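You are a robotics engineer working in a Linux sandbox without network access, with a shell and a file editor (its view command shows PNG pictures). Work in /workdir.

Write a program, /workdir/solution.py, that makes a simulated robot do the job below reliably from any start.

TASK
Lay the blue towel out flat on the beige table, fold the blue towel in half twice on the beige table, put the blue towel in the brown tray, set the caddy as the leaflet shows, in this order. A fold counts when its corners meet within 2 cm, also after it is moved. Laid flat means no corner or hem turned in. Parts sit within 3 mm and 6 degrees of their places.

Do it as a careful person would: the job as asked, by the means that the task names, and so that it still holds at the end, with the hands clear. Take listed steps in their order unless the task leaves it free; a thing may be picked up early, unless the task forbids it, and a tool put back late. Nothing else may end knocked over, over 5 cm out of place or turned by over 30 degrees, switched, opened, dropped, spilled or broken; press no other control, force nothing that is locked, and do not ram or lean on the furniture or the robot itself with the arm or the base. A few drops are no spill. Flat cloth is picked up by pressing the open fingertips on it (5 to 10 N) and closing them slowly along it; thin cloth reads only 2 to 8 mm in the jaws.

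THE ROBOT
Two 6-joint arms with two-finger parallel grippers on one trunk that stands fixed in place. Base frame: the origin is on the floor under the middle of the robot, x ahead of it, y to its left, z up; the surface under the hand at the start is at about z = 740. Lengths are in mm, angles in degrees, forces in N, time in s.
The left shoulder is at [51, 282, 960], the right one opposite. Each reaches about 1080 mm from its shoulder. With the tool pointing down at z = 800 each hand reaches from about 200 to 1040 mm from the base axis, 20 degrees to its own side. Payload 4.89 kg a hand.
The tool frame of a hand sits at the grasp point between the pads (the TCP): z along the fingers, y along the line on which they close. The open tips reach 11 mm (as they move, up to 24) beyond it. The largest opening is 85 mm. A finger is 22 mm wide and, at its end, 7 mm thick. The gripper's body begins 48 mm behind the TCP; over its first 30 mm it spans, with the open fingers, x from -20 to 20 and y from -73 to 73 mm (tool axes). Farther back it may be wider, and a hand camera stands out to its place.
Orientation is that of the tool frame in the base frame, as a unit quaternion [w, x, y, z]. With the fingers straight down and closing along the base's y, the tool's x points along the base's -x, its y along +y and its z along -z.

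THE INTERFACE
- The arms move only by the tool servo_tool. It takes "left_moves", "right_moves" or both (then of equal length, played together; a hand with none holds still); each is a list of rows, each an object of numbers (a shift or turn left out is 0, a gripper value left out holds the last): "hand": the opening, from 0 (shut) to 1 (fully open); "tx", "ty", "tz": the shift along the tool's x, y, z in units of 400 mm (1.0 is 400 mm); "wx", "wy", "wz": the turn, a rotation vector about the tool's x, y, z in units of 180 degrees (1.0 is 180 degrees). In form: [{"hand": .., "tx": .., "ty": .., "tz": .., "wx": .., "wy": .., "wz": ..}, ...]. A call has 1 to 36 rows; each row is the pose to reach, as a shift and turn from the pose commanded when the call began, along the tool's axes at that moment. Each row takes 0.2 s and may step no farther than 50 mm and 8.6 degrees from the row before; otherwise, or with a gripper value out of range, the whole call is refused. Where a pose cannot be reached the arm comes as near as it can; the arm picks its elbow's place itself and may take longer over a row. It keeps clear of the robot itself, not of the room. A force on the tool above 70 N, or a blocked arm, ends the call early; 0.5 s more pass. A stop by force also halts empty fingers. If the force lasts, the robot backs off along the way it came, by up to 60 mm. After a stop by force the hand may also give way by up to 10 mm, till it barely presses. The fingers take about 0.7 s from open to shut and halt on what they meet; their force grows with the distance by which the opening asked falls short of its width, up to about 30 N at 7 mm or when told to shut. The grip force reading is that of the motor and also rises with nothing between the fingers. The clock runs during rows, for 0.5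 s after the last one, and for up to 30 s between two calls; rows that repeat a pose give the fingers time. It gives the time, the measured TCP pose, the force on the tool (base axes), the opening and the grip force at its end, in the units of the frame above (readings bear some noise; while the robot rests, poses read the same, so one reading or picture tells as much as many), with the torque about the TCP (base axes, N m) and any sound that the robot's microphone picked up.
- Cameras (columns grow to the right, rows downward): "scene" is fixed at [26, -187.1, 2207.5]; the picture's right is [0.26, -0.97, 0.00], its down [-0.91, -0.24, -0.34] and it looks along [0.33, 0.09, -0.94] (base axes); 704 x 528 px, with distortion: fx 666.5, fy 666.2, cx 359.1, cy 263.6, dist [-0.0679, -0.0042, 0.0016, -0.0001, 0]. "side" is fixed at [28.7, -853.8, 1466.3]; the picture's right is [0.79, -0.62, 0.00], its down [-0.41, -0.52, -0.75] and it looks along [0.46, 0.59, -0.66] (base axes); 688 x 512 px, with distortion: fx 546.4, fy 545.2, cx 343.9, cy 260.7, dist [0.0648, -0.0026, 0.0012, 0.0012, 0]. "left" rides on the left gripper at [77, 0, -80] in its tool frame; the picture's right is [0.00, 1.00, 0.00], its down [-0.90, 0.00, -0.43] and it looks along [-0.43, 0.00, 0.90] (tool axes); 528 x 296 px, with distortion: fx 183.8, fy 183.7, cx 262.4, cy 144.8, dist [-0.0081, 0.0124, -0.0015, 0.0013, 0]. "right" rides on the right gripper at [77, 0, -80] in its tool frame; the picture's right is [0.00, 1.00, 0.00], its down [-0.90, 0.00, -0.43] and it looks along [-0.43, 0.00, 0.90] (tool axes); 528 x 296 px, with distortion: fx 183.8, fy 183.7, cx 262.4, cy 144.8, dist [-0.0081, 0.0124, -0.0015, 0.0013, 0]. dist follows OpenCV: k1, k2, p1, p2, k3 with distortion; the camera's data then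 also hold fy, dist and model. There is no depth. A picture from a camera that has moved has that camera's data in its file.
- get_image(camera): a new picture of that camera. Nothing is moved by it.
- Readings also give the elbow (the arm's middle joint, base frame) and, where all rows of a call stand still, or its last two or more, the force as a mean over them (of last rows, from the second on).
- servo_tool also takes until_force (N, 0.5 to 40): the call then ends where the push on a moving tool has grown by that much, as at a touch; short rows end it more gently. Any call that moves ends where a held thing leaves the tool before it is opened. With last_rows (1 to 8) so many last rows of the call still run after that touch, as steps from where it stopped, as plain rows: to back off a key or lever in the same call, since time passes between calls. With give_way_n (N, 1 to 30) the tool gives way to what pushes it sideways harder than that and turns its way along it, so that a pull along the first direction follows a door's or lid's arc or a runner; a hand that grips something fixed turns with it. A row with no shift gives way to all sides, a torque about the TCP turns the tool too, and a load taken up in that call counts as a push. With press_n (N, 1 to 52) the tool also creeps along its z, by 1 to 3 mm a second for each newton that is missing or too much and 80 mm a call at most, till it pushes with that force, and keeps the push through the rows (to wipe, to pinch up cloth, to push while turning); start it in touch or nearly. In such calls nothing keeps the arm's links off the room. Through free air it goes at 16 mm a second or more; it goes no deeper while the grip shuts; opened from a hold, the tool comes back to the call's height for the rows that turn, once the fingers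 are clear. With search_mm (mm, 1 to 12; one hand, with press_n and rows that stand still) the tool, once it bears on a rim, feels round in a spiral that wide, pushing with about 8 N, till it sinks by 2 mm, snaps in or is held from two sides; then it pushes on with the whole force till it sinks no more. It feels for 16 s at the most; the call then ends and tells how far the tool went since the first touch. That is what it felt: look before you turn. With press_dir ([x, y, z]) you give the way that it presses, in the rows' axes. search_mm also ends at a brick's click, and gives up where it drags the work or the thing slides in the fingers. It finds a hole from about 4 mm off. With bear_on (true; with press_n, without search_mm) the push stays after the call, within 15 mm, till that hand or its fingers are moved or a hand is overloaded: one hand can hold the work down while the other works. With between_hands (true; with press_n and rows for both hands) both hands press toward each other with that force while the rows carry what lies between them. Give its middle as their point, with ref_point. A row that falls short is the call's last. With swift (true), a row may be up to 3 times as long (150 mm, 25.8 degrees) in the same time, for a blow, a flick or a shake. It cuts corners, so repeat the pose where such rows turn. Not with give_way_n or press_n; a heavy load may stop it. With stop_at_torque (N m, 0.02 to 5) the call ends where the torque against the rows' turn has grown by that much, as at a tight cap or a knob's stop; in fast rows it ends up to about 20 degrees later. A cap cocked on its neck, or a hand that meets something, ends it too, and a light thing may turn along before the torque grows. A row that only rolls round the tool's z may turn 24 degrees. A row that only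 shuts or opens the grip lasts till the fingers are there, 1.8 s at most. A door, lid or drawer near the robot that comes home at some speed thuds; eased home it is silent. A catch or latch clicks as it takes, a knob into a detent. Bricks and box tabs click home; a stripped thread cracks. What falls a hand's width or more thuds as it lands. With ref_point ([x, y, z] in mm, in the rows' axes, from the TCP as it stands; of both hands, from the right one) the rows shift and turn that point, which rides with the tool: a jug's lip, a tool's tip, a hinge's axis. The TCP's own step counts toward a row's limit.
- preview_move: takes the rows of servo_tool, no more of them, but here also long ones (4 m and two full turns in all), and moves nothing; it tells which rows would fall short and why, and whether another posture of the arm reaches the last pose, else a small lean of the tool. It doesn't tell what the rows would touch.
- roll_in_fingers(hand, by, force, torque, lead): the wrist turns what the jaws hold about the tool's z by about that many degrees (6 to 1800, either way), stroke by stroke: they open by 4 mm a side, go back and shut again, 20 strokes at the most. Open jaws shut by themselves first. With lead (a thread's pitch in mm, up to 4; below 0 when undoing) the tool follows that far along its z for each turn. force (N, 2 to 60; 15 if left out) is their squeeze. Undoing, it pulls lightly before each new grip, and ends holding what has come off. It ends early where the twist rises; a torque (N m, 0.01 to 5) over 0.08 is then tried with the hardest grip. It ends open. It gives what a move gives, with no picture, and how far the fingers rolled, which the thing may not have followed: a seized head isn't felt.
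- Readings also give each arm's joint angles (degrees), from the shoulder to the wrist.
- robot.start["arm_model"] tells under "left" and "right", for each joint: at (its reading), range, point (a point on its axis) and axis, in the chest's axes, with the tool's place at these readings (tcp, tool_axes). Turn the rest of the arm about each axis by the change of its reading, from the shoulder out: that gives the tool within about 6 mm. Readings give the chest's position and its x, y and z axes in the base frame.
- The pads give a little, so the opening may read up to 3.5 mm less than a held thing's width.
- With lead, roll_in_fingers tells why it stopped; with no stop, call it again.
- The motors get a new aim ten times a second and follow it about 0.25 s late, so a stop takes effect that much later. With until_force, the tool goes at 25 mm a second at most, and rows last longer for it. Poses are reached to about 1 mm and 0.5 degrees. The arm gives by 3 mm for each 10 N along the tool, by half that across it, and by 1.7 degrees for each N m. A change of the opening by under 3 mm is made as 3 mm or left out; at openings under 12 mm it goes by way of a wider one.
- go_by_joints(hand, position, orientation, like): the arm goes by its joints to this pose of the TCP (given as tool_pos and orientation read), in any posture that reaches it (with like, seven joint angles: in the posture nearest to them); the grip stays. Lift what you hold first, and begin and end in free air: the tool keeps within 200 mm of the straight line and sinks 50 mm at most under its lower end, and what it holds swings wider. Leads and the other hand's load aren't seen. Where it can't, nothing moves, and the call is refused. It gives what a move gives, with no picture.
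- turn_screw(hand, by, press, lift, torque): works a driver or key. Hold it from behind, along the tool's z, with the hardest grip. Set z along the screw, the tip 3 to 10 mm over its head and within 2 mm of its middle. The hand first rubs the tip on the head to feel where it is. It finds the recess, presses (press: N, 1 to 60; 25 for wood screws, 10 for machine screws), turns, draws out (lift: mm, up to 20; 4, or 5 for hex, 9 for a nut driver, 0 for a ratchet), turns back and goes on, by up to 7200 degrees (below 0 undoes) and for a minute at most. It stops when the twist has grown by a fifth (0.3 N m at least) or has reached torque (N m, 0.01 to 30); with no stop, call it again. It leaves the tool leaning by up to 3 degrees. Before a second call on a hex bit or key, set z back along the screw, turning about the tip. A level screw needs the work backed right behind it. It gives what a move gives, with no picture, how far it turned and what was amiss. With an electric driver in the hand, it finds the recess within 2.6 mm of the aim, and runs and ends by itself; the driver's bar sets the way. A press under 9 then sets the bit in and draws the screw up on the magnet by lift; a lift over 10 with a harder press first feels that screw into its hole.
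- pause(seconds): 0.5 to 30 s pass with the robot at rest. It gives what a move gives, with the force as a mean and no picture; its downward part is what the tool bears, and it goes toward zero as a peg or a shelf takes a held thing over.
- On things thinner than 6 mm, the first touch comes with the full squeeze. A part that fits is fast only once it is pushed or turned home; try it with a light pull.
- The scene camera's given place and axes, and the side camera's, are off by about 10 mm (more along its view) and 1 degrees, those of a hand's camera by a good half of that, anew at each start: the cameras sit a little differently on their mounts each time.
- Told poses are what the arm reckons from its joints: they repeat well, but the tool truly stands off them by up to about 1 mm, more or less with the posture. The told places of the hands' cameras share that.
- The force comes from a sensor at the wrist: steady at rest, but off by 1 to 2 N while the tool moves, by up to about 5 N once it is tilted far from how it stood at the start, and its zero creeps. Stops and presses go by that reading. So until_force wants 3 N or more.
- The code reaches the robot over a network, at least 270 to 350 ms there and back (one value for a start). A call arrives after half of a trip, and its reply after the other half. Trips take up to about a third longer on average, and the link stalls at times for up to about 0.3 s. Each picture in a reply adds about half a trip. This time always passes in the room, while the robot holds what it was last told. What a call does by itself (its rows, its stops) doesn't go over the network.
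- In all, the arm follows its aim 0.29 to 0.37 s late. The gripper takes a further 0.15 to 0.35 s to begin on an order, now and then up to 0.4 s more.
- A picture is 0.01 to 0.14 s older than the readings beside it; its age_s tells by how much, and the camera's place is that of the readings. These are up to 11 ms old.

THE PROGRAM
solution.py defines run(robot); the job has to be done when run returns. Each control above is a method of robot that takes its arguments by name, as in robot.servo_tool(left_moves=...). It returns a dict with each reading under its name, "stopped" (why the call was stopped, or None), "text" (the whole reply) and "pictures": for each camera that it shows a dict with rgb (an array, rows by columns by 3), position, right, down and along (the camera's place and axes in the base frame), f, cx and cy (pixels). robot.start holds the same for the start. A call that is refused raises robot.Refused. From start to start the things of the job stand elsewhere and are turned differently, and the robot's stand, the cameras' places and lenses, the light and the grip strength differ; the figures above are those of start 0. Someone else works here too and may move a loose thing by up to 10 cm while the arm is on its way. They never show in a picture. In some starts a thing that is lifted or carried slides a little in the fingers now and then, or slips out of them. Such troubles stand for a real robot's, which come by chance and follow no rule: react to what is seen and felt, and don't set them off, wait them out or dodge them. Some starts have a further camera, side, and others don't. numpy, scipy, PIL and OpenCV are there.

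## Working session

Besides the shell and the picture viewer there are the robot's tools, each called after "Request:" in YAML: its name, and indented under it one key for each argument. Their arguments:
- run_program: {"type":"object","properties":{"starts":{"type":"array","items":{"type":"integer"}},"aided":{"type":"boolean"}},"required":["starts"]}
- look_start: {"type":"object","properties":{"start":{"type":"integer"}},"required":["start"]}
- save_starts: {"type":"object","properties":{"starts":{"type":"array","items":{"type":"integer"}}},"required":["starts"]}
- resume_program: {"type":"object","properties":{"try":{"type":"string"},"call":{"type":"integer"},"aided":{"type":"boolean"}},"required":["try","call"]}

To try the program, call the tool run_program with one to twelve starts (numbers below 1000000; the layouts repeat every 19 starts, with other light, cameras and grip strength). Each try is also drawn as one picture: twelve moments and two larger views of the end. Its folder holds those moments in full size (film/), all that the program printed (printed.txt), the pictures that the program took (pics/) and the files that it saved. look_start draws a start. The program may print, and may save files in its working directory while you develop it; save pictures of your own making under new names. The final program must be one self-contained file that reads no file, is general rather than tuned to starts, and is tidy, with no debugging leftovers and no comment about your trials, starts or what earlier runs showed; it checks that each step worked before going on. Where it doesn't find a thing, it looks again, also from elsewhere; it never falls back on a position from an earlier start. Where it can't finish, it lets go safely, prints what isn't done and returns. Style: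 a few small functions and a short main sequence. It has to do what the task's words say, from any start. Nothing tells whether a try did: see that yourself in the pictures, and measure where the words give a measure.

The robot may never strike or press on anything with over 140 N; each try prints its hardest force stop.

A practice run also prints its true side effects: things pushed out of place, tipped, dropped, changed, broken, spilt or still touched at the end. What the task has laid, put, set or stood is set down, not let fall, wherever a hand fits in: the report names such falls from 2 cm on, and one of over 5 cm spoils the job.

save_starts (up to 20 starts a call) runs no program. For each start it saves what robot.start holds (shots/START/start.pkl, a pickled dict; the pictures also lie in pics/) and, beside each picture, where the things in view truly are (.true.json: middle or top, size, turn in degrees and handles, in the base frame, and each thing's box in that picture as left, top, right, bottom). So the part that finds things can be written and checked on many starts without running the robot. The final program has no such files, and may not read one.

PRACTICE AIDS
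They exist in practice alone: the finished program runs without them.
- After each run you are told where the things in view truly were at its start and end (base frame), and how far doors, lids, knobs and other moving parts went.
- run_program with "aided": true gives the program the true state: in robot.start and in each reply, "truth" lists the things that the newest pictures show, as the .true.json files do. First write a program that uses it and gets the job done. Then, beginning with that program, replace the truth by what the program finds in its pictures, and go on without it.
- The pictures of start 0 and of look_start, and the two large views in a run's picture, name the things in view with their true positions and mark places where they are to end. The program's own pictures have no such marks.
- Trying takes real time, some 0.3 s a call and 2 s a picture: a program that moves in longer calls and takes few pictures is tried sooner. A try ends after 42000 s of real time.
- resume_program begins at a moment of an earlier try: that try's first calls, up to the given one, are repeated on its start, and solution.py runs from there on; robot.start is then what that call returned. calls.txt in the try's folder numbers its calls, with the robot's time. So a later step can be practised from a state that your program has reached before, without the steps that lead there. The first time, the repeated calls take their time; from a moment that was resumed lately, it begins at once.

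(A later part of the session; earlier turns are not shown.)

View /workdir/v/a.png

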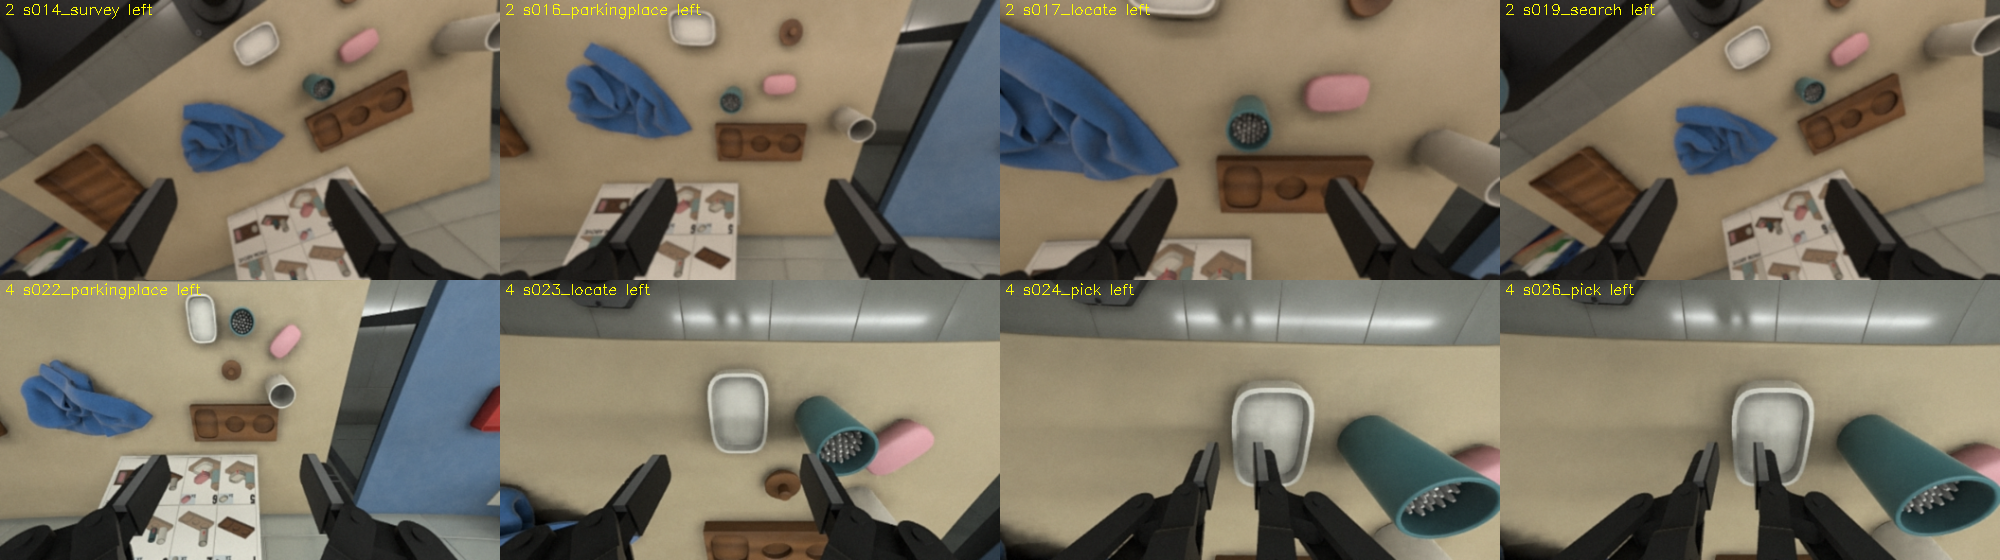

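```bash
cd /workdir && cat mkall.sh && wc -l src/*.py && cat src/base.py src/view.py
```

```text
#!/bin/bash
cd /workdir && ./mk.sh src/base.py src/view.py src/shapes.py src/room.py src/parts.py src/cloth.py src/towel.py $(ls src/fold.py 2>/dev/null) src/dev.py "$@"
  181 src/base.py
   38 src/calib.py
   38 src/calib_klt.py
   82 src/cloth.py
   52 src/dev.py
  214 src/parts.py
  138 src/room.py
  126 src/shapes.py
  170 src/towel.py
  102 src/view.py
   42 src/view_old.py
 1183 total
import copy
import itertools
import math
from collections import namedtuple

import cv2
import numpy as np
from scipy import ndimage, optimize
from scipy.spatial.transform import Rotation

HANDS = ("left", "right")
SIDE = {"left": 1, "right": -1}
OTHER = {"left": "right", "right": "left"}
ARM_BASE = {"left": np.array([60.0, 420.0]), "right": np.array([60.0, -420.0])}
UP = np.array([0.0, 0.0, 1.0])
TABLE_Z = 740.0
OPEN = 85.0
NEAREST = 285.0


class Trouble(Exception):
    """A step that could not be done."""


# ---------------------------------------------------------------- geometry

def size(v):
    return float(np.linalg.norm(v))


def unit(v):
    return np.asarray(v, float) / max(size(v), 1e-9)


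def at(xy, z):
    return np.array([xy[0], xy[1], z], float)


def lifted(places, z):
    return np.concatenate([places, np.full_like(places[..., :1], z)], -1)


def heading(v):
    return math.degrees(math.atan2(v[1], v[0]))


def along(angle):
    return np.array([math.cos(math.radians(angle)), math.sin(math.radians(angle))])


def across(v):
    return np.array([-v[1], v[0]])


def wrap(angle, period=360.0):
    return (angle + period / 2) % period - period / 2


def rotation(degrees):
    return Rotation.from_rotvec(np.radians(degrees)).as_matrix()


def tool_axes(yaw, lean):
    """Fingers down, turned by yaw, then swung so that the tips lean along the level vector lean (degrees)."""
    return rotation([lean[1], -lean[0], 0]) @ rotation(UP * yaw) @ np.diag([-1.0, 1.0, -1.0])


def tip_reach(width):
    """How far the fingertips stand beyond the TCP at this opening."""
    return 24.0 - 57.15 + math.sqrt(57.15 ** 2 - (width / 2 - 5.5) ** 2)


def bearing(hand, point):
    return heading(np.asarray(point[:2]) - ARM_BASE[hand])


def distance(hand, point):
    return size(np.asarray(point[:2]) - ARM_BASE[hand])


def lean_to_reach(hand, point):
    """The least lean with which the arm reaches this point: outward if it is far, inward if it is very near."""
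    if distance(hand, point) < NEAREST:
        return along(bearing(hand, point)) * math.degrees((distance(hand, point) - NEAREST) / 242)
    for lean in range(0, 76, 3):
        cos, sin = along(lean)
        out = math.sqrt(max((distance(hand, point) - 242 * sin) ** 2 - 127 ** 2, 0)) - 100 * cos
        if math.hypot(out, point[2] + 242 * cos - 100 * sin - 960) < 795:
            break
    return along(bearing(hand, point)) * lean


# ---------------------------------------------------------------- motion

Pose = namedtuple("Pose", "pos yaw lean width", defaults=(None,) * 4)


class Rig:
    """The robot, moved by poses in the base frame. A pose's fields left as None keep their value."""

    def __init__(self, robot):
        self.robot = robot
        self.state = dict(robot.start)
        self.aim = {h: Pose(yaw=0.0, width=OPEN) for h in HANDS}
        self.aim = {h: self.commanded(h) for h in HANDS}

    def position(self, hand):
        return np.array(self.state[hand + "_tool_pos"], float)

    def axes(self, hand):
        return Rotation.from_quat(np.roll(self.state[hand + "_orientation"], -1)).as_matrix()

    def width(self, hand):
        return self.state[hand + "_gripper_width"]

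    def force(self, hand):
        return np.array(self.state[hand + "_contact_force"], float)

    def commanded(self, hand):
        """The pose that the motors aim at: the measured one, less what the arm gives under load."""
        axes, last = self.axes(hand), self.aim[hand]
        push = axes.T @ self.force(hand)
        give = axes @ (push * (0.15, 0.15, 0.3)) * (size(push) > 3)
        lean = unit(axes[:2, 2]) * math.degrees(math.atan2(size(axes[:2, 2]), -axes[2, 2]))
        yaw = heading(rotation([-lean[1], lean[0], 0]) @ -axes[:, 0])
        return Pose(self.position(hand) - give, last.yaw + wrap(yaw - last.yaw), lean, last.width)

    def legs(self, hand, poses):
        chain = [self.aim[hand]]
        for pose in poses:
            chain.append(Pose(*(old if new is None else np.array(new, float) for old, new in zip(chain[-1], pose))))
        return list(zip(chain, chain[1:]))

    def rows(self, hand, steps):
        origin, axes = self.commanded(hand).pos, self.axes(hand)
        rows = []
        for step in steps:
            shift = axes.T @ (step.pos - origin) / 400
            spin = Rotation.from_matrix(axes.T @ tool_axes(step.yaw, step.lean)).as_rotvec() / math.pi
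            values = [*shift, *spin, np.clip(step.width / OPEN, 0, 1)]
            rows.append(dict(zip(("tx", "ty", "tz", "wx", "wy", "wz", "hand"), map(float, values))))
        return rows

    def move(self, paths, speed=210.0, jaw_speed=500.0, hold=0, **options):
        """Take the hands through their lists of poses together. Returns why they fell short, or None."""
        legs = {h: self.legs(h, poses) for h, poses in paths.items()}
        counts = [max(row_count(a, b, speed, jaw_speed) for a, b in group) for group in zip(*legs.values())]
        steps = {h: [Pose(*(x + (y - x) * k / n for x, y in zip(a, b))) for (a, b), n in zip(legs[h], counts) for k in range(1, n + 1)]
                 for h in legs}
        for first in range(0, sum(counts) + hold, 36):
            part = {h: (s + s[-1:] * hold)[first:first + 36] for h, s in steps.items()}
            self.state.update(self.robot.servo_tool(**{h + "_moves": self.rows(h, s) for h, s in part.items()}, **options))
            why = self.settle({h: s[-1] for h, s in part.items()}, "press_n" in options)
            if why:
                return why
        return None

    def settle(self, goals, pressed):
        """Note where the hands stand after a call, and tell why if that is not at their goals."""
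        why = self.state["stopped"]
        for hand, goal in goals.items():
            self.aim[hand] = goal
            true = self.commanded(hand)
            short = size(true.pos - goal.pos) > 7 or size([true.yaw - goal.yaw, *(true.lean - goal.lean)]) > 3
            if short or pressed or self.state["stopped"]:
                self.aim[hand] = true._replace(yaw=wrap(true.yaw))
            if short and not pressed:
                why = why or f"the {hand} arm fell short"
        return why

    def go(self, hand, pos=None, yaw=None, lean=None, width=None, **options):
        return self.move({hand: [Pose(pos, yaw, lean, width)]}, **options)

    def picture(self, camera):
        self.state.update(self.robot.get_image(camera=camera))
        return self.state["pictures"][camera]


def row_count(a, b, speed, jaw_speed):
    swing = size([b.yaw - a.yaw, size(b.lean - a.lean)])
    return max(1, math.ceil(max(size(b.pos - a.pos) / speed, swing / 36, abs(b.width - a.width) / jaw_speed) / 0.2 - 1e-6))


# ---------------------------------------------------------------- pictures

# Colours as log(red / green) and log(blue / green), counted from the table's own beige.
TINTS = [("beige", 0, 0), ("white", -0.055, 0.10), ("white", -0.09, 0.19), ("teal", -0.24, 0.11), ("teal", -0.45, 0.16),
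         ("brown", 0.21, -0.14), ("brown", 0.18, 0), ("pink", 0.18, 0.19), ("blue", -0.30, 0.40), ("blue", -0.55, 0.58)]


def paint(rgb):
    """A mask for each colour of the job's things."""
    light = np.log(cv2.GaussianBlur(rgb.astype(np.float32), (0, 0), 0.8) + 2)
    tint = light[..., ::2] - light[..., 1:2]
    weight = np.exp(-(((tint - (0.12, -0.26)) / (0.14, 0.10)) ** 2).sum(-1) + light[..., 1])
    counts = np.histogram2d(*tint.reshape(-1, 2).T, 100, [(-0.5, 0.5)] * 2, weights=weight.ravel())[0]
    peak = np.array(np.unravel_index(ndimage.gaussian_filter(counts, 1).argmax(), counts.shape)) / 100 - 0.495
    table = np.abs(tint - peak).max(-1) < 0.03
    tint -= tint[table].mean(0)
    nearest = np.argmin([(tint[..., 0] - a) ** 2 + (tint[..., 1] - b) ** 2 for _, a, b in TINTS], 0)
    shade = light.max(-1) - np.median(light[table].max(-1))
    masks = {name: np.isin(nearest, [k for k, t in enumerate(TINTS) if t[0] == name]) for name, _, _ in TINTS}
    return {name: mask & (shade > (-0.9 if name in ("beige", "white", "pink") else -1.7)) for name, mask in masks.items()}


class Chart:
    """A level square of the room as a picture: rows run along x, columns along y."""

    def __init__(self, centre, half, step):
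        self.corner, self.step = np.asarray(centre[:2], float) - half, step
        self.grid = self.place(np.moveaxis(np.indices((int(2 * half / step) + 1,) * 2), 0, -1))

    def place(self, cells):
        return self.corner + np.asarray(cells) * self.step

    def cell(self, places):
        return (np.asarray(places)[..., :2] - self.corner) / self.step

    def read(self, image, places):
        return sample(image, self.cell(places)[..., ::-1])

    def outline(self, mask):
        rims = cv2.findContours(mask.astype(np.uint8), cv2.RETR_EXTERNAL, cv2.CHAIN_APPROX_NONE)[0]
        return self.place(max(rims, key=len)[:, 0, ::-1])


def sample(image, pixels):
    """The image's values at these (column, row) places; 0 outside it."""
    return ndimage.map_coordinates(image, np.moveaxis(pixels, -1, 0)[::-1], output=float, order=1)


class View:
    """A picture with its camera, to go between pixels and the base frame. For a hand's camera, jaws is the opening."""

    def __init__(self, picture, jaws=None):
        self.rgb = picture["rgb"]
        self.masks, self.distances = paint(self.rgb), {}
        self.clear = np.pad(np.ones(np.subtract(self.rgb.shape[:2], 6), np.float32), 3)
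        if jaws is not None:
            finger = int(268 - 0.62 * jaws)
            self.clear[160:, :finger] = self.clear[160:, -finger:] = self.clear[280:] = 0
        self.origin = np.array(picture["position"], float)
        self.axes = Rotation.from_matrix(np.array([picture[k] for k in ("right", "down", "along")]).T).as_matrix()
        self.lens = np.array([[picture["f"], 0, picture["cx"]], [0, picture.get("fy", picture["f"]), picture["cy"]], [0, 0, 1.0]])
        self.dist = np.array(picture.get("dist", np.zeros(5)), float)

    def mounted(self, error):
        """This view with the camera shifted (mm) and turned (degrees) along its own axes."""
        view = copy.copy(self)
        view.origin, view.axes = self.origin + self.axes @ error[:3], self.axes @ rotation(error[3:])
        return view

    def pixels(self, points):
        q = (np.asarray(points, float) - self.origin) @ self.axes
        depth = np.maximum(q[..., 2], 1e-3)
        x, y = np.clip(q[..., 0] / depth, -1.8, 1.8), np.clip(q[..., 1] / depth, -1.8, 1.8)
        k1, k2, p1, p2, k3 = self.dist
        r2 = x * x + y * y
        radial = 1 + r2 * (k1 + r2 * (k2 + r2 * k3))
        u = x * radial + 2 * p1 * x * y + p2 * (r2 + 2 * x * x)
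        v = y * radial + p1 * (r2 + 2 * y * y) + 2 * p2 * x * y
        return np.stack([u, v], -1) * np.diag(self.lens)[:2] + self.lens[:2, 2]

    def rays(self, pixels):
        flat = cv2.undistortPoints(np.asarray(pixels, float).reshape(-1, 1, 2), self.lens, self.dist)[:, 0]
        rays = np.c_[flat, np.ones(len(flat))] @ self.axes.T
        return rays / np.linalg.norm(rays, axis=1, keepdims=True)

    def on_level(self, pixels, z):
        rays = self.rays(pixels)
        return (self.origin + rays * ((z - self.origin[2]) / np.minimum(rays[:, 2:], -0.01)))[:, :2]

    def plan(self, image, chart, z):
        """What this image shows of the chart's places at height z."""
        return sample(image * self.clear, self.pixels(lifted(chart.grid, z)))

    def edges(self, colour):
        """Each pixel's distance from the patches of this colour, below 0 within them."""
        if colour not in self.distances:
            mask = ndimage.binary_fill_holes(cv2.medianBlur(self.masks[colour].astype(np.uint8), 3))
            signed = np.where(mask, 0.5 - ndimage.distance_transform_edt(mask), ndimage.distance_transform_edt(~mask) - 0.5)
            self.distances[colour] = cv2.GaussianBlur(signed, (0, 0), 0.8)
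        return self.distances[colour]
```

```bash
cd /workdir && cat src/shapes.py src/room.py
```

```text
# ---------------------------------------------------------------- rigid things

def ring(length, width, radius, z):
    """A rounded rectangle at height z, its length along x."""
    angles = np.radians(np.arange(4)[:, None] * 90 + np.linspace(0, 90, 9))
    corners = np.array([(1, 1), (-1, 1), (-1, -1), (1, -1)])[:, None] * (length / 2 - radius, width / 2 - radius)
    return lifted((corners + radius * np.stack([np.cos(angles), np.sin(angles)], -1)).reshape(-1, 2), z)


class Shape:
    """A thing's colour and its hull, as rings (length, width, corner radius, height) above its foot."""

    def __init__(self, name, colour, *rings):
        self.name, self.colour = name, colour
        self.points = np.concatenate([ring(*r) for r in rings])
        self.length, self.width, _, self.height = np.max(rings, 0)
        self.round = self.length == self.width


MUG = Shape("mug", "white", (54, 54, 27, 2), (56, 56, 28, 20), (56, 56, 28, 88))
JAR = Shape("bud jar", "teal", (45, 45, 22.5, 2), (48, 48, 24, 40), (48, 48, 24, 70))
LID = Shape("jar lid", "brown", (48, 48, 24, 7), (48, 48, 24, 12.5), (15, 15, 7.5, 29))
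DISH = Shape("soap dish", "white", (85, 55, 17, 4), (88, 58, 19, 22))
SOAP = Shape("soap", "pink", (63, 33, 12, 0), (73, 43, 18, 7), (73, 43, 18, 20), (63, 33, 12, 24))
CADDY = Shape("caddy", "brown", (234, 110, 1, 0), (234, 110, 1, 18))
TRAY = Shape("tray", "brown", (310, 220, 10, 5), (310, 220, 10, 35))
MUG_SEAT, JAR_SEAT, DISH_SEAT = 77.5, 0.0, -77.0
RIM = 100


def posed(points, pose, foot):
    cos, sin = along(pose[2])
    return points @ np.array([[cos, sin, 0], [-sin, cos, 0], [0, 0, 1]]) + at(pose, foot)


def silhouette(view, shape, pose, foot):
    """The points of a shape that make its outline in this view, as far as the view is clear."""
    pixels = view.pixels(posed(shape.points, pose, foot))
    hull = cv2.convexHull(pixels.astype(np.float32), returnPoints=False)[:, 0]
    hull = np.r_[hull, hull[0]]
    run = np.r_[0, np.cumsum(np.linalg.norm(np.diff(pixels[hull], axis=0), axis=1))]
    points = np.stack([np.interp(np.linspace(0, run[-1], RIM, endpoint=False), run, c) for c in shape.points[hull].T], -1)
    return points[sample(view.clear, view.pixels(posed(points, pose, foot))) > 0.99]


def misfit(view, shape, points, pose, foot):
    """By how many pixels these outline points miss the edge of the thing's colour; pose[3] allows for blur."""
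    return sample(view.edges(shape.colour), view.pixels(posed(points, pose, foot))) - pose[3]


def best_fit(residuals_for, values):
    """Robust least squares from coarse to fine; the outlines are renewed for each round."""
    for scale in (4.0, 1.5, 0.7):
        values = optimize.least_squares(residuals_for(values), values, loss="cauchy", f_scale=scale, max_nfev=25, xtol=1e-5).x
    return values


def fit(view, shape, guess, foot):
    """The pose (x, y, turn) near the guess that suits the picture best, and the blur that goes with it."""
    def residuals_for(start):
        points = silhouette(view, shape, start, foot)
        return lambda pose: np.r_[(pose - [*start[:3], 0]) * (0.02, 0.02, 0.02, 0.8), misfit(view, shape, points, pose, foot)]
    return best_fit(residuals_for, np.array([*guess[:3], 0.0]))


def agreement(view, shape, pose, foot):
    """The share of the thing's outline that the view bears out."""
    gaps = misfit(view, shape, silhouette(view, shape, pose, foot), pose, foot)
    return np.sum(np.abs(gaps) < 1.2) / RIM * (abs(pose[3]) < 2.5)


def covered(view, shape, pose, foot):
    """The pixels that a thing would cover."""
    hull = cv2.convexHull(view.pixels(posed(shape.points, pose, foot)).round().astype(np.int32))
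    return cv2.fillConvexPoly(np.zeros(view.clear.shape, np.uint8), hull, 1)


def blobs(view, shape, foot):
    """Rough poses of the patches that have the thing's colour and about its size."""
    labels = ndimage.label(view.edges(shape.colour) < -1)[0]
    for label in np.flatnonzero(np.bincount(labels.ravel())[1:] > 30) + 1:
        pixels = np.argwhere(labels == label)[:, ::-1]
        middle, sides, turn = cv2.minAreaRect(view.on_level(pixels, foot + shape.height / 2).astype(np.float32))
        guess = np.array([*middle, turn + 90 * (sides[0] < sides[1])])
        if 0.4 < len(pixels) / (covered(view, shape, guess, foot).sum() + 1) < 1.6:
            yield guess


def spot(views, shape, near, within, foot=TABLE_Z, least=0.65):
    """Search views for a thing near a pose. Returns its pose, or None."""
    poses = [fit(view, shape, guess, foot) for view in views for guess in [near, *blobs(view, shape, foot)]
             if size(guess[:2] - near[:2]) < within]
    shares = [sorted(agreement(view, shape, pose, foot) for view in views)[-3:] for pose in poses]
    best = np.argmax(np.sum(shares, 1))
    spot.share = shares[best]
    if max(shares[best]) < least:
        return None
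    return at(poses[best], near[2] + wrap(poses[best][2] - near[2], 180))


def is_gone(view, shape, pose, foot):
    """Whether bare table shows where the thing should be."""
    inside = cv2.erode(covered(view, shape, pose, foot), np.ones((5, 5))) * view.clear > 0
    return np.sum(inside & view.masks["beige"]) > 0.2 * inside.sum()


def facing_the_mug(view, caddy):
    """The caddy's pose with its x toward the mug's recess: the rims of the recesses are dark."""
    def rim_light(pose):
        rim = ring(DISH.width, DISH.length, 19, CADDY.height) + (DISH_SEAT, 0, 0)
        light = view.rgb.mean(-1)
        return np.mean(sample(ndimage.grey_opening(-light, 9) + light, view.pixels(posed(rim, pose, TABLE_Z))))
    return min((caddy, caddy + (0, 0, 180)), key=rim_light)


def mount_error(views, shape, guess):
    """How a hand camera truly sits: the shift and turn with which all its views agree on a thing. None if they don't."""
    def residuals_for(start):
        rims = [silhouette(view.mounted(start[:6]), shape, start[6:], TABLE_Z) for view in views]
        return lambda x: np.concatenate([x[:6] / (6, 6, 6, 0.6, 0.6, 0.6), (x - start) * 0.02] + [
            misfit(view.mounted(x[:6]), shape, rim, x[6:], TABLE_Z) for view, rim in zip(views, rims)])
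    values = best_fit(residuals_for, np.r_[np.zeros(6), guess, 0])
    mount_error.info = np.mean(np.abs(residuals_for(values)(values)) < 1), values[9]
    return values[:6] if np.mean(np.abs(residuals_for(values)(values)) < 1) > 0.8 else None


# ---------------------------------------------------------------- the room

TRAVEL_Z = 900.0
TOWEL_WIDTH, TOWEL_LENGTH = 270.0, 455.0
PARTS = (MUG, JAR, LID, DISH, SOAP)


def stance(hand, place, z, yaw=None, width=None):
    return Pose(at(place, z), yaw, lean_to_reach(hand, at(place, z)), width)


def in_easy_reach(hand, place):
    return ARM_BASE[hand] + along(bearing(hand, place)) * np.clip(distance(hand, place), 360, 780)


def table_corners(view):
    """The least and the greatest x and y of the table top in a view."""
    chart = Chart((700, 0), 1100, 5.0)
    top = ndimage.binary_opening(view.plan(view.masks["beige"], chart, TABLE_Z) > 0.5, iterations=4)
    labels = ndimage.label(ndimage.binary_dilation(top, iterations=10))[0]
    if top.sum() < 4000:
        raise Trouble("the table is not in view")
    return np.percentile(chart.grid[top & (labels == np.bincount(labels[top]).argmax())], [0.3, 99.7], axis=0)


class Room:
    """The robot and what it has found out about the table."""

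    def __init__(self, robot):
        self.rig = Rig(robot)
        self.mounts = {hand: np.zeros(6) for hand in HANDS}
        self.poses, self.feet = {}, dict.fromkeys((CADDY, TRAY, *PARTS), TABLE_Z)
        self.table = self.zone = None

    def look(self, hand):
        return View(self.rig.picture(hand), self.rig.width(hand)).mounted(self.mounts[hand])

    def travel(self, hand, place, z, yaw=None, width=None):
        """Take an empty hand over the things on the table to a new place."""
        here = self.rig.aim[hand].pos
        path = [Pose(at(here, TRAVEL_Z))] * int(here[2] < TRAVEL_Z - 10)
        path += [stance(hand, place, max(z, TRAVEL_Z), yaw, width)] + [stance(hand, place, z)] * int(z < TRAVEL_Z)
        return self.rig.move({hand: path}, hold=1)

    def look_from(self, hand, place, z, yaw=0.0):
        self.travel(hand, place, z, yaw, OPEN)
        return self.look(hand)

    def nearer_hand(self, *places):
        return min(HANDS, key=lambda hand: max(distance(hand, place) for place in places))

    def post(self, hand):
        """Where a hand waits and overlooks its own side of the table."""
        return in_easy_reach(hand, (self.table[0, 0] + 170, self.table[:, 1].mean() + SIDE[hand] * 380))

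    def stand_by(self, hand):
        if size(self.rig.aim[hand].pos - at(self.post(hand), 1100)) > 20:
            self.travel(hand, self.post(hand), 1100, 0.0)

    def overviews(self, hand):
        """Views of this hand's side of the table, from one place after another."""
        for shift, yaw in (((0, 0), 0), ((-40, -150), -30), ((60, 60), 30), ((100, -260), 0)):
            yield self.look_from(hand, in_easy_reach(hand, self.post(hand) + np.multiply(shift, (1, SIDE[hand]))), 1100, yaw * SIDE[hand])

    def search(self, hand, shape):
        """Look for a thing all over the table."""
        views = []
        for view in self.overviews(hand):
            views.append(view)
            pose = spot(views, shape, self.poses.get(shape, at(self.post(hand), 0)), 700, self.feet[shape], 0.55)
            if pose is not None and (len(views) > 1 or shape not in PARTS):
                return pose
        raise Trouble(f"the {shape.name} is not to be found")

    def locate(self, hand, shape, yaw, z=TRAVEL_Z):
        """Find a thing's exact pose from above it, and search for it if it is no longer there."""
        for _ in range(4):
            old = self.poses[shape]
            pose = spot([self.look_from(hand, old, z, yaw)], shape, old, 160, self.feet[shape])
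            self.poses[shape] = self.search(hand, shape) if pose is None else pose
            if pose is not None and size(pose[:2] - old[:2]) < 25:
                return pose
        raise Trouble(f"the {shape.name} is not clearly seen")

    def calibrate(self, hand, shape, z):
        """Find a thing and, by looking at it from all round, how the hand's camera sits."""
        for _ in range(3):
            pose = self.poses[shape] = self.search(hand, shape)
            views = [self.look(hand)]
            for yaw, rise, lean in ((-70, 0, 0), (-25, 110, 18), (20, 0, 0), (75, 50, 0)):
                place = pose[:2] + along(yaw) * (20 - 5 * lean)
                self.rig.move({hand: [Pose(at(place, z + rise), yaw, lean_to_reach(hand, at(place, z + rise)) + along(yaw) * lean)]}, hold=1)
                views.append(self.look(hand))
            error = mount_error(views, shape, pose)
            if error is not None:
                self.mounts[hand] = error
                return [view.mounted(error) for view in views]
        raise Trouble(f"the {hand} camera's views of the {shape.name} disagree")


def footprint(room, shape):
    return posed(shape.points, room.poses[shape], 0)[:, :2]


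def gap_to(room, shape, place):
    """How far a place is from a thing; below 0 within it."""
    return -cv2.pointPolygonTest(cv2.convexHull(footprint(room, shape).astype(np.float32)), tuple(map(float, place)), True)


def survey(room):
    """Find the table and everything on it, and choose where the towel is to lie."""
    room.table = table_corners(View(room.rig.picture("scene")))
    room.rig.move({hand: [Pose(at(room.rig.aim[hand].pos, 1100)), stance(hand, room.post(hand), 1100)] for hand in HANDS})
    views = room.calibrate("right", TRAY, 990)
    room.poses[TRAY] = spot(views, TRAY, room.poses[TRAY], 50, least=0)
    room.stand_by("right")
    views = room.calibrate("left", CADDY, 910)
    room.poses[CADDY] = facing_the_mug(views[3], spot(views, CADDY, room.poses[CADDY], 50, least=0))
    views += itertools.islice(room.overviews("left"), 2)
    for shape in PARTS:
        pose = spot(views, shape, at(room.post("left"), 0), 600)
        room.poses[shape] = room.search("left", shape) if pose is None else pose
    edge = table_corners(room.look_from("left", in_easy_reach("left", room.post("left") - (110, 60)), 1100))
    room.table[0, 0], room.table[1, 1] = edge[0, 0], edge[1, 1]
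    room.zone = towel_zone(room)


def nearest_x(y, half):
    """How near to the robot both hands get, fingers down, this far to either side of y."""
    return max(ARM_BASE[h][0] + math.sqrt(max(NEAREST ** 2 - (y + SIDE[h] * half - ARM_BASE[h][1]) ** 2, 0)) for h in HANDS)


def towel_zone(room):
    """The middle of the flat towel: between tray and caddy, and as near the robot as the arms can work."""
    y = (footprint(room, TRAY)[:, 1].max() + footprint(room, CADDY)[:, 1].min()) / 2 + 8
    return np.array([max(room.table[0, 0] + 45, nearest_x(y, 200) - 30) + TOWEL_WIDTH / 2, y])
```

```bash
cd /workdir && cat src/parts.py
```

```text
# ---------------------------------------------------------------- the caddy's parts

# span: what the jaws close on; tips: the fingertips' height above the foot; turn: the hand's yaw from the part's
# length; side: how far to the hand's left the part's middle lies; play: how much wider the jaws open.
Grip = namedtuple("Grip", "span tips turn side play")
GRIPS = {MUG: Grip(56, 48, 0, 0, 20), JAR: Grip(48, 34, 0, 0, 20), LID: Grip(15, 15, 0, 0, 20),
         DISH: Grip(4, 10.5, 0, 27, 20), SOAP: Grip(73, 13, 90, 0, 12)}
SEAT_DEPTH = 10.0


def hand_place(shape, pose, yaw):
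    return pose[:2] - across(along(yaw)) * GRIPS[shape].side


def hand_height(shape, foot):
    return foot + GRIPS[shape].tips + tip_reach(GRIPS[shape].span)


def relief(room, without):
    """A chart of the table's left side, and how high things stand at and close around its places."""
    chart = Chart(room.post("left"), 600, 3.0)
    heights = np.full(chart.grid.shape[:2], TABLE_Z)
    for shape in {CADDY, *PARTS} - {without}:
        outline = cv2.convexHull(chart.cell(footprint(room, shape))[:, ::-1].round().astype(np.int32))
        heights = np.maximum(heights, cv2.fillConvexPoly(np.zeros_like(heights), outline, room.feet[shape] + shape.height))
    return chart, ndimage.grey_dilation(heights, 5)


def hand_points(shape, play):
    """The underside of fingers and knuckles, from the foot of the part between them."""
    grip = GRIPS[shape]
    jaw = (grip.span + play) / 2
    return np.concatenate([lifted(np.mgrid[-x:x:5j, -y:y:15j].reshape(2, -1).T - (0, grip.side), z)
                           for x, y, z in ((11, jaw + 8, grip.tips), (20, jaw + 33, grip.tips + 25))])


def best_yaw(room, shape, wish):
    """A yaw that suits the part, leaves the fingers room and is near the wished one."""
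    pose, (chart, heights) = room.poses[shape], relief(room, shape)
    yaws = np.arange(-90, 91, 15) if shape.round else wrap(pose[2] + GRIPS[shape].turn + np.array([0, 180]))

    def cost(yaw):
        points = posed(hand_points(shape, GRIPS[shape].play), at(pose, yaw), room.feet[shape])
        return np.sum(chart.read(heights, points) > points[:, 2]) + abs(yaw - wish) / 100
    return min((yaw for yaw in yaws if abs(yaw) <= 120), key=cost)


def pick(room, shape, wish):
    """Take a part with the left hand."""
    rig, grip = room.rig, GRIPS[shape]
    for _ in range(5):
        yaw = best_yaw(room, shape, wish)
        pose, foot = room.locate("left", shape, yaw, room.feet[shape] + shape.height + 80), room.feet[shape]
        yaw = best_yaw(room, shape, yaw)
        place = hand_place(shape, pose, yaw)
        rig.go("left", at(place, foot + shape.height + 32), yaw, np.zeros(2), grip.span + grip.play, hold=1)
        if is_gone(room.look("left"), shape, pose, foot):
            continue
        if not rig.go("left", at(place, hand_height(shape, foot)), until_force=6):
            rig.go("left", width=grip.span + 4, jaw_speed=50)
            rig.go("left", width=max(grip.span - 12, 0))
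            say(rig, "grip " + shape.name, ["left"])
            if holds(rig, shape):
                return
            rig.go("left", width=grip.span + grip.play)
        rig.go("left", at(place, foot + shape.height + 80))
    raise Trouble(f"the {shape.name} could not be gripped")


def holds(rig, shape):
    return max(GRIPS[shape].span - 6, 1.5) < rig.width("left") < GRIPS[shape].span + 4


def low_way(room, shape, start, end):
    """The way between two poses (x, y, yaw) that keeps a part lowest, as poses and heights of its foot."""
    chart, heights = relief(room, shape)
    body = lifted(posed(shape.points, (0, 0, GRIPS[shape].turn), 0)[:, :2], 0)
    bulk, ways = np.r_[body, body / 2, hand_points(shape, 0)], []
    for shift in itertools.product(range(-120, 121, 30), repeat=2):
        via = (start + end) / 2 + at(shift, 0)
        over_table = np.all(via[:2] > room.table[0] + 50) and np.all(via[:2] < (room.poses[CADDY][0] + 30, room.table[1, 1] - 50))
        if not any(shift) or over_table and via[1] > min(start[1], end[1]) and 330 < distance("left", via) < 880:
            poses = np.r_[np.linspace(start, via, 12, endpoint=False), np.linspace(via, end, 13)]
            points = np.array([posed(bulk, pose, 0) for pose in poses])
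            feet = ndimage.maximum_filter1d((chart.read(heights, points) - points[..., 2]).max(1), 3) + 10
            ways.append((np.sum((feet - TABLE_Z) ** 2) * (size((via - start)[:2]) + size((end - via)[:2])), poses, feet))
    return min(ways, key=lambda way: way[0])[1:]


def carry(room, shape, target, yaw):
    """Bring the held part over its target. Returns whether it arrived there in the hand."""
    rig = room.rig
    poses, feet = low_way(room, shape, held_pose(rig, shape), at(target, yaw))
    path = [Pose(at(hand_place(shape, pose, pose[2]), hand_height(shape, foot)), pose[2]) for pose, foot in zip(poses, feet)]
    print("CARRY", shape.name, poses[12], (feet - TABLE_Z).round())
    return not rig.move({"left": path}, speed=120, hold=1) and holds(rig, shape)


def held_pose(rig, shape):
    """Where the part in the left hand is, and the hand's yaw."""
    aim = rig.aim["left"]
    return at(aim.pos[:2] + across(along(aim.yaw)) * GRIPS[shape].side, aim.yaw)


def lower(room, shape, foot):
    """Lower the held part till it touches. Returns by how much its foot then stands above this height."""
    rig = room.rig
    rest = at(rig.aim["left"].pos, hand_height(shape, foot))
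    rig.go("left", at(rest, min(rest[2] + 24, rig.aim["left"].pos[2])), speed=120)
    rig.go("left", rest - UP * 6, speed=20, until_force=4)
    say(rig, "down %.1f" % (rig.position("left")[2] - rest[2]), ["left"])
    return rig.position("left")[2] - rest[2]


def insert(room, shape, foot):
    """Lower the held part into its seat, and feel for that if it stops on the rim. Returns whether it is in."""
    rig, gap = room.rig, lower(room, shape, foot)
    if 3.5 < gap < SEAT_DEPTH + 4 and shape is not SOAP:
        rig.go("left", hold=2, press_n=8, search_mm=5)
        gap = rig.position("left")[2] - hand_height(shape, foot)
        say(rig, "sought %.1f" % gap, ["left"])
        print(rig.state["text"].split("\n")[0][:300])
    return abs(gap) < 3.5


def release(room, shape, pose, foot):
    rig = room.rig
    rig.go("left", width=min(GRIPS[shape].span + 12, OPEN), jaw_speed=60, hold=1)
    rig.go("left", at(rig.aim["left"].pos, max(foot + shape.height + 80, rig.aim["left"].pos[2])), speed=150)
    room.poses[shape], room.feet[shape] = pose, foot


def set_down(room, shape, pose, yaw):
    """Stand the held part on the table; if it has left the hand, note where that was."""
    if holds(room.rig, shape) and carry(room, shape, pose, yaw):
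        lower(room, shape, TABLE_Z)
    release(room, shape, at(held_pose(room.rig, shape), pose[2]), TABLE_Z)


def zone_border(room, shape):
    """The least y at which a part is out of the way of the towel and of the hands that work on it."""
    return room.zone[1] + (355 if shape.height > 40 else 325)


def parking_place(room, shape):
    """The roomiest spot of bare table beyond the towel's zone that the left arm reaches well."""
    view = next(room.overviews("left"))
    chart = Chart(room.post("left"), 400, 5.0)
    bare = view.plan(view.masks["beige"], chart, TABLE_Z) > 0.5
    x, y = np.moveaxis(chart.grid, -1, 0)
    gaps = ndimage.distance_transform_edt(bare | (y < zone_border(room, shape) - 20)) * chart.step
    reach = np.linalg.norm(chart.grid - ARM_BASE["left"], axis=-1)
    fits = (y > zone_border(room, shape) + 10 + shape.length / 2) & (x < footprint(room, CADDY)[:, 0].max()) & (reach > 310) & (reach < 850)
    merit = np.where(fits, np.minimum(gaps, 75) - np.linalg.norm(chart.grid - room.poses[shape][:2], axis=-1) / 100, 0)
    if merit.max() < shape.length / 2:
        raise Trouble(f"there is no room to put the {shape.name} aside")
    return chart.place(np.unravel_index(merit.argmax(), merit.shape))


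def clear_the_zone(room):
    """Put the parts that stand in the towel's way aside."""
    for shape in PARTS * 3:
        if footprint(room, shape)[:, 1].min() < zone_border(room, shape):
            place = parking_place(room, shape)
            pick(room, shape, 0)
            set_down(room, shape, at(place, room.poses[shape][2]), room.rig.aim["left"].yaw)


def seat(room, shape):
    """Where the leaflet puts a part: its pose, the height of its foot, and the yaw of the hand that sets it."""
    caddy, floor = room.poses[CADDY], TABLE_Z + CADDY.height - SEAT_DEPTH
    yaw = wrap(caddy[2])
    offset = {MUG: MUG_SEAT, JAR: JAR_SEAT, LID: JAR_SEAT, DISH: DISH_SEAT, SOAP: DISH_SEAT}[shape]
    foot = floor + {LID: JAR.height - 7, SOAP: 12}.get(shape, 0)
    return at(caddy[:2] + along(yaw) * offset, yaw - 90), foot, yaw - 90 * (shape is DISH)


def caddy_stands(room):
    """Whether the caddy's long sides are still where they were last seen."""
    view, old = room.look("left"), room.poses[CADDY]
    new = fit(view, CADDY, old, TABLE_Z)
    print("HOVER", new[:3] - old, agreement(view, CADDY, new, TABLE_Z))
    return agreement(view, CADDY, new, TABLE_Z) > 0.2 and abs((new[:2] - old[:2]) @ across(along(old[2]))) < 3 and abs(new[2] - old[2]) < 2


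def is_seated(room, shape):
    """Look at the caddy, and tell whether the part sits in its place."""
    room.locate("left", CADDY, 0, 940)
    target, foot, _ = seat(room, shape)
    view = room.look_from("left", target, 940, 0)
    if shape is LID:
        print("SET lid", np.mean(view.masks["brown"][covered(view, LID, target, foot) > 0]))
        return np.mean(view.masks["brown"][covered(view, LID, target, foot) > 0]) > 0.8
    pose = spot([view], shape, target, 20, foot)
    print("SET", shape.name, "off", pose is not None and (pose - target).round(1), spot.share, "target", target.round(1), truth(room.rig, TRUE[shape.name]), truth(room.rig, TRUE["caddy"]))
    return pose is not None and size((pose - target)[:2]) < 3 and (shape.round or abs(pose[2] - target[2]) < 5)


def set_part(room, shape):
    """Put a part in its place in the caddy; if it doesn't go in, stand it back and take it anew."""
    for _ in range(6):
        target, foot, yaw = seat(room, shape)
        pick(room, shape, yaw)
        origin, origin_yaw = room.poses[shape], room.rig.aim["left"].yaw
        if carry(room, shape, target, yaw) and caddy_stands(room) and insert(room, shape, foot):
            release(room, shape, target, foot)
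        else:
            set_down(room, shape, origin, origin_yaw)
        if is_seated(room, shape):
            room.poses[shape], room.feet[shape], _ = seat(room, shape)
            return
    raise Trouble(f"the {shape.name} could not be set in its place")
```

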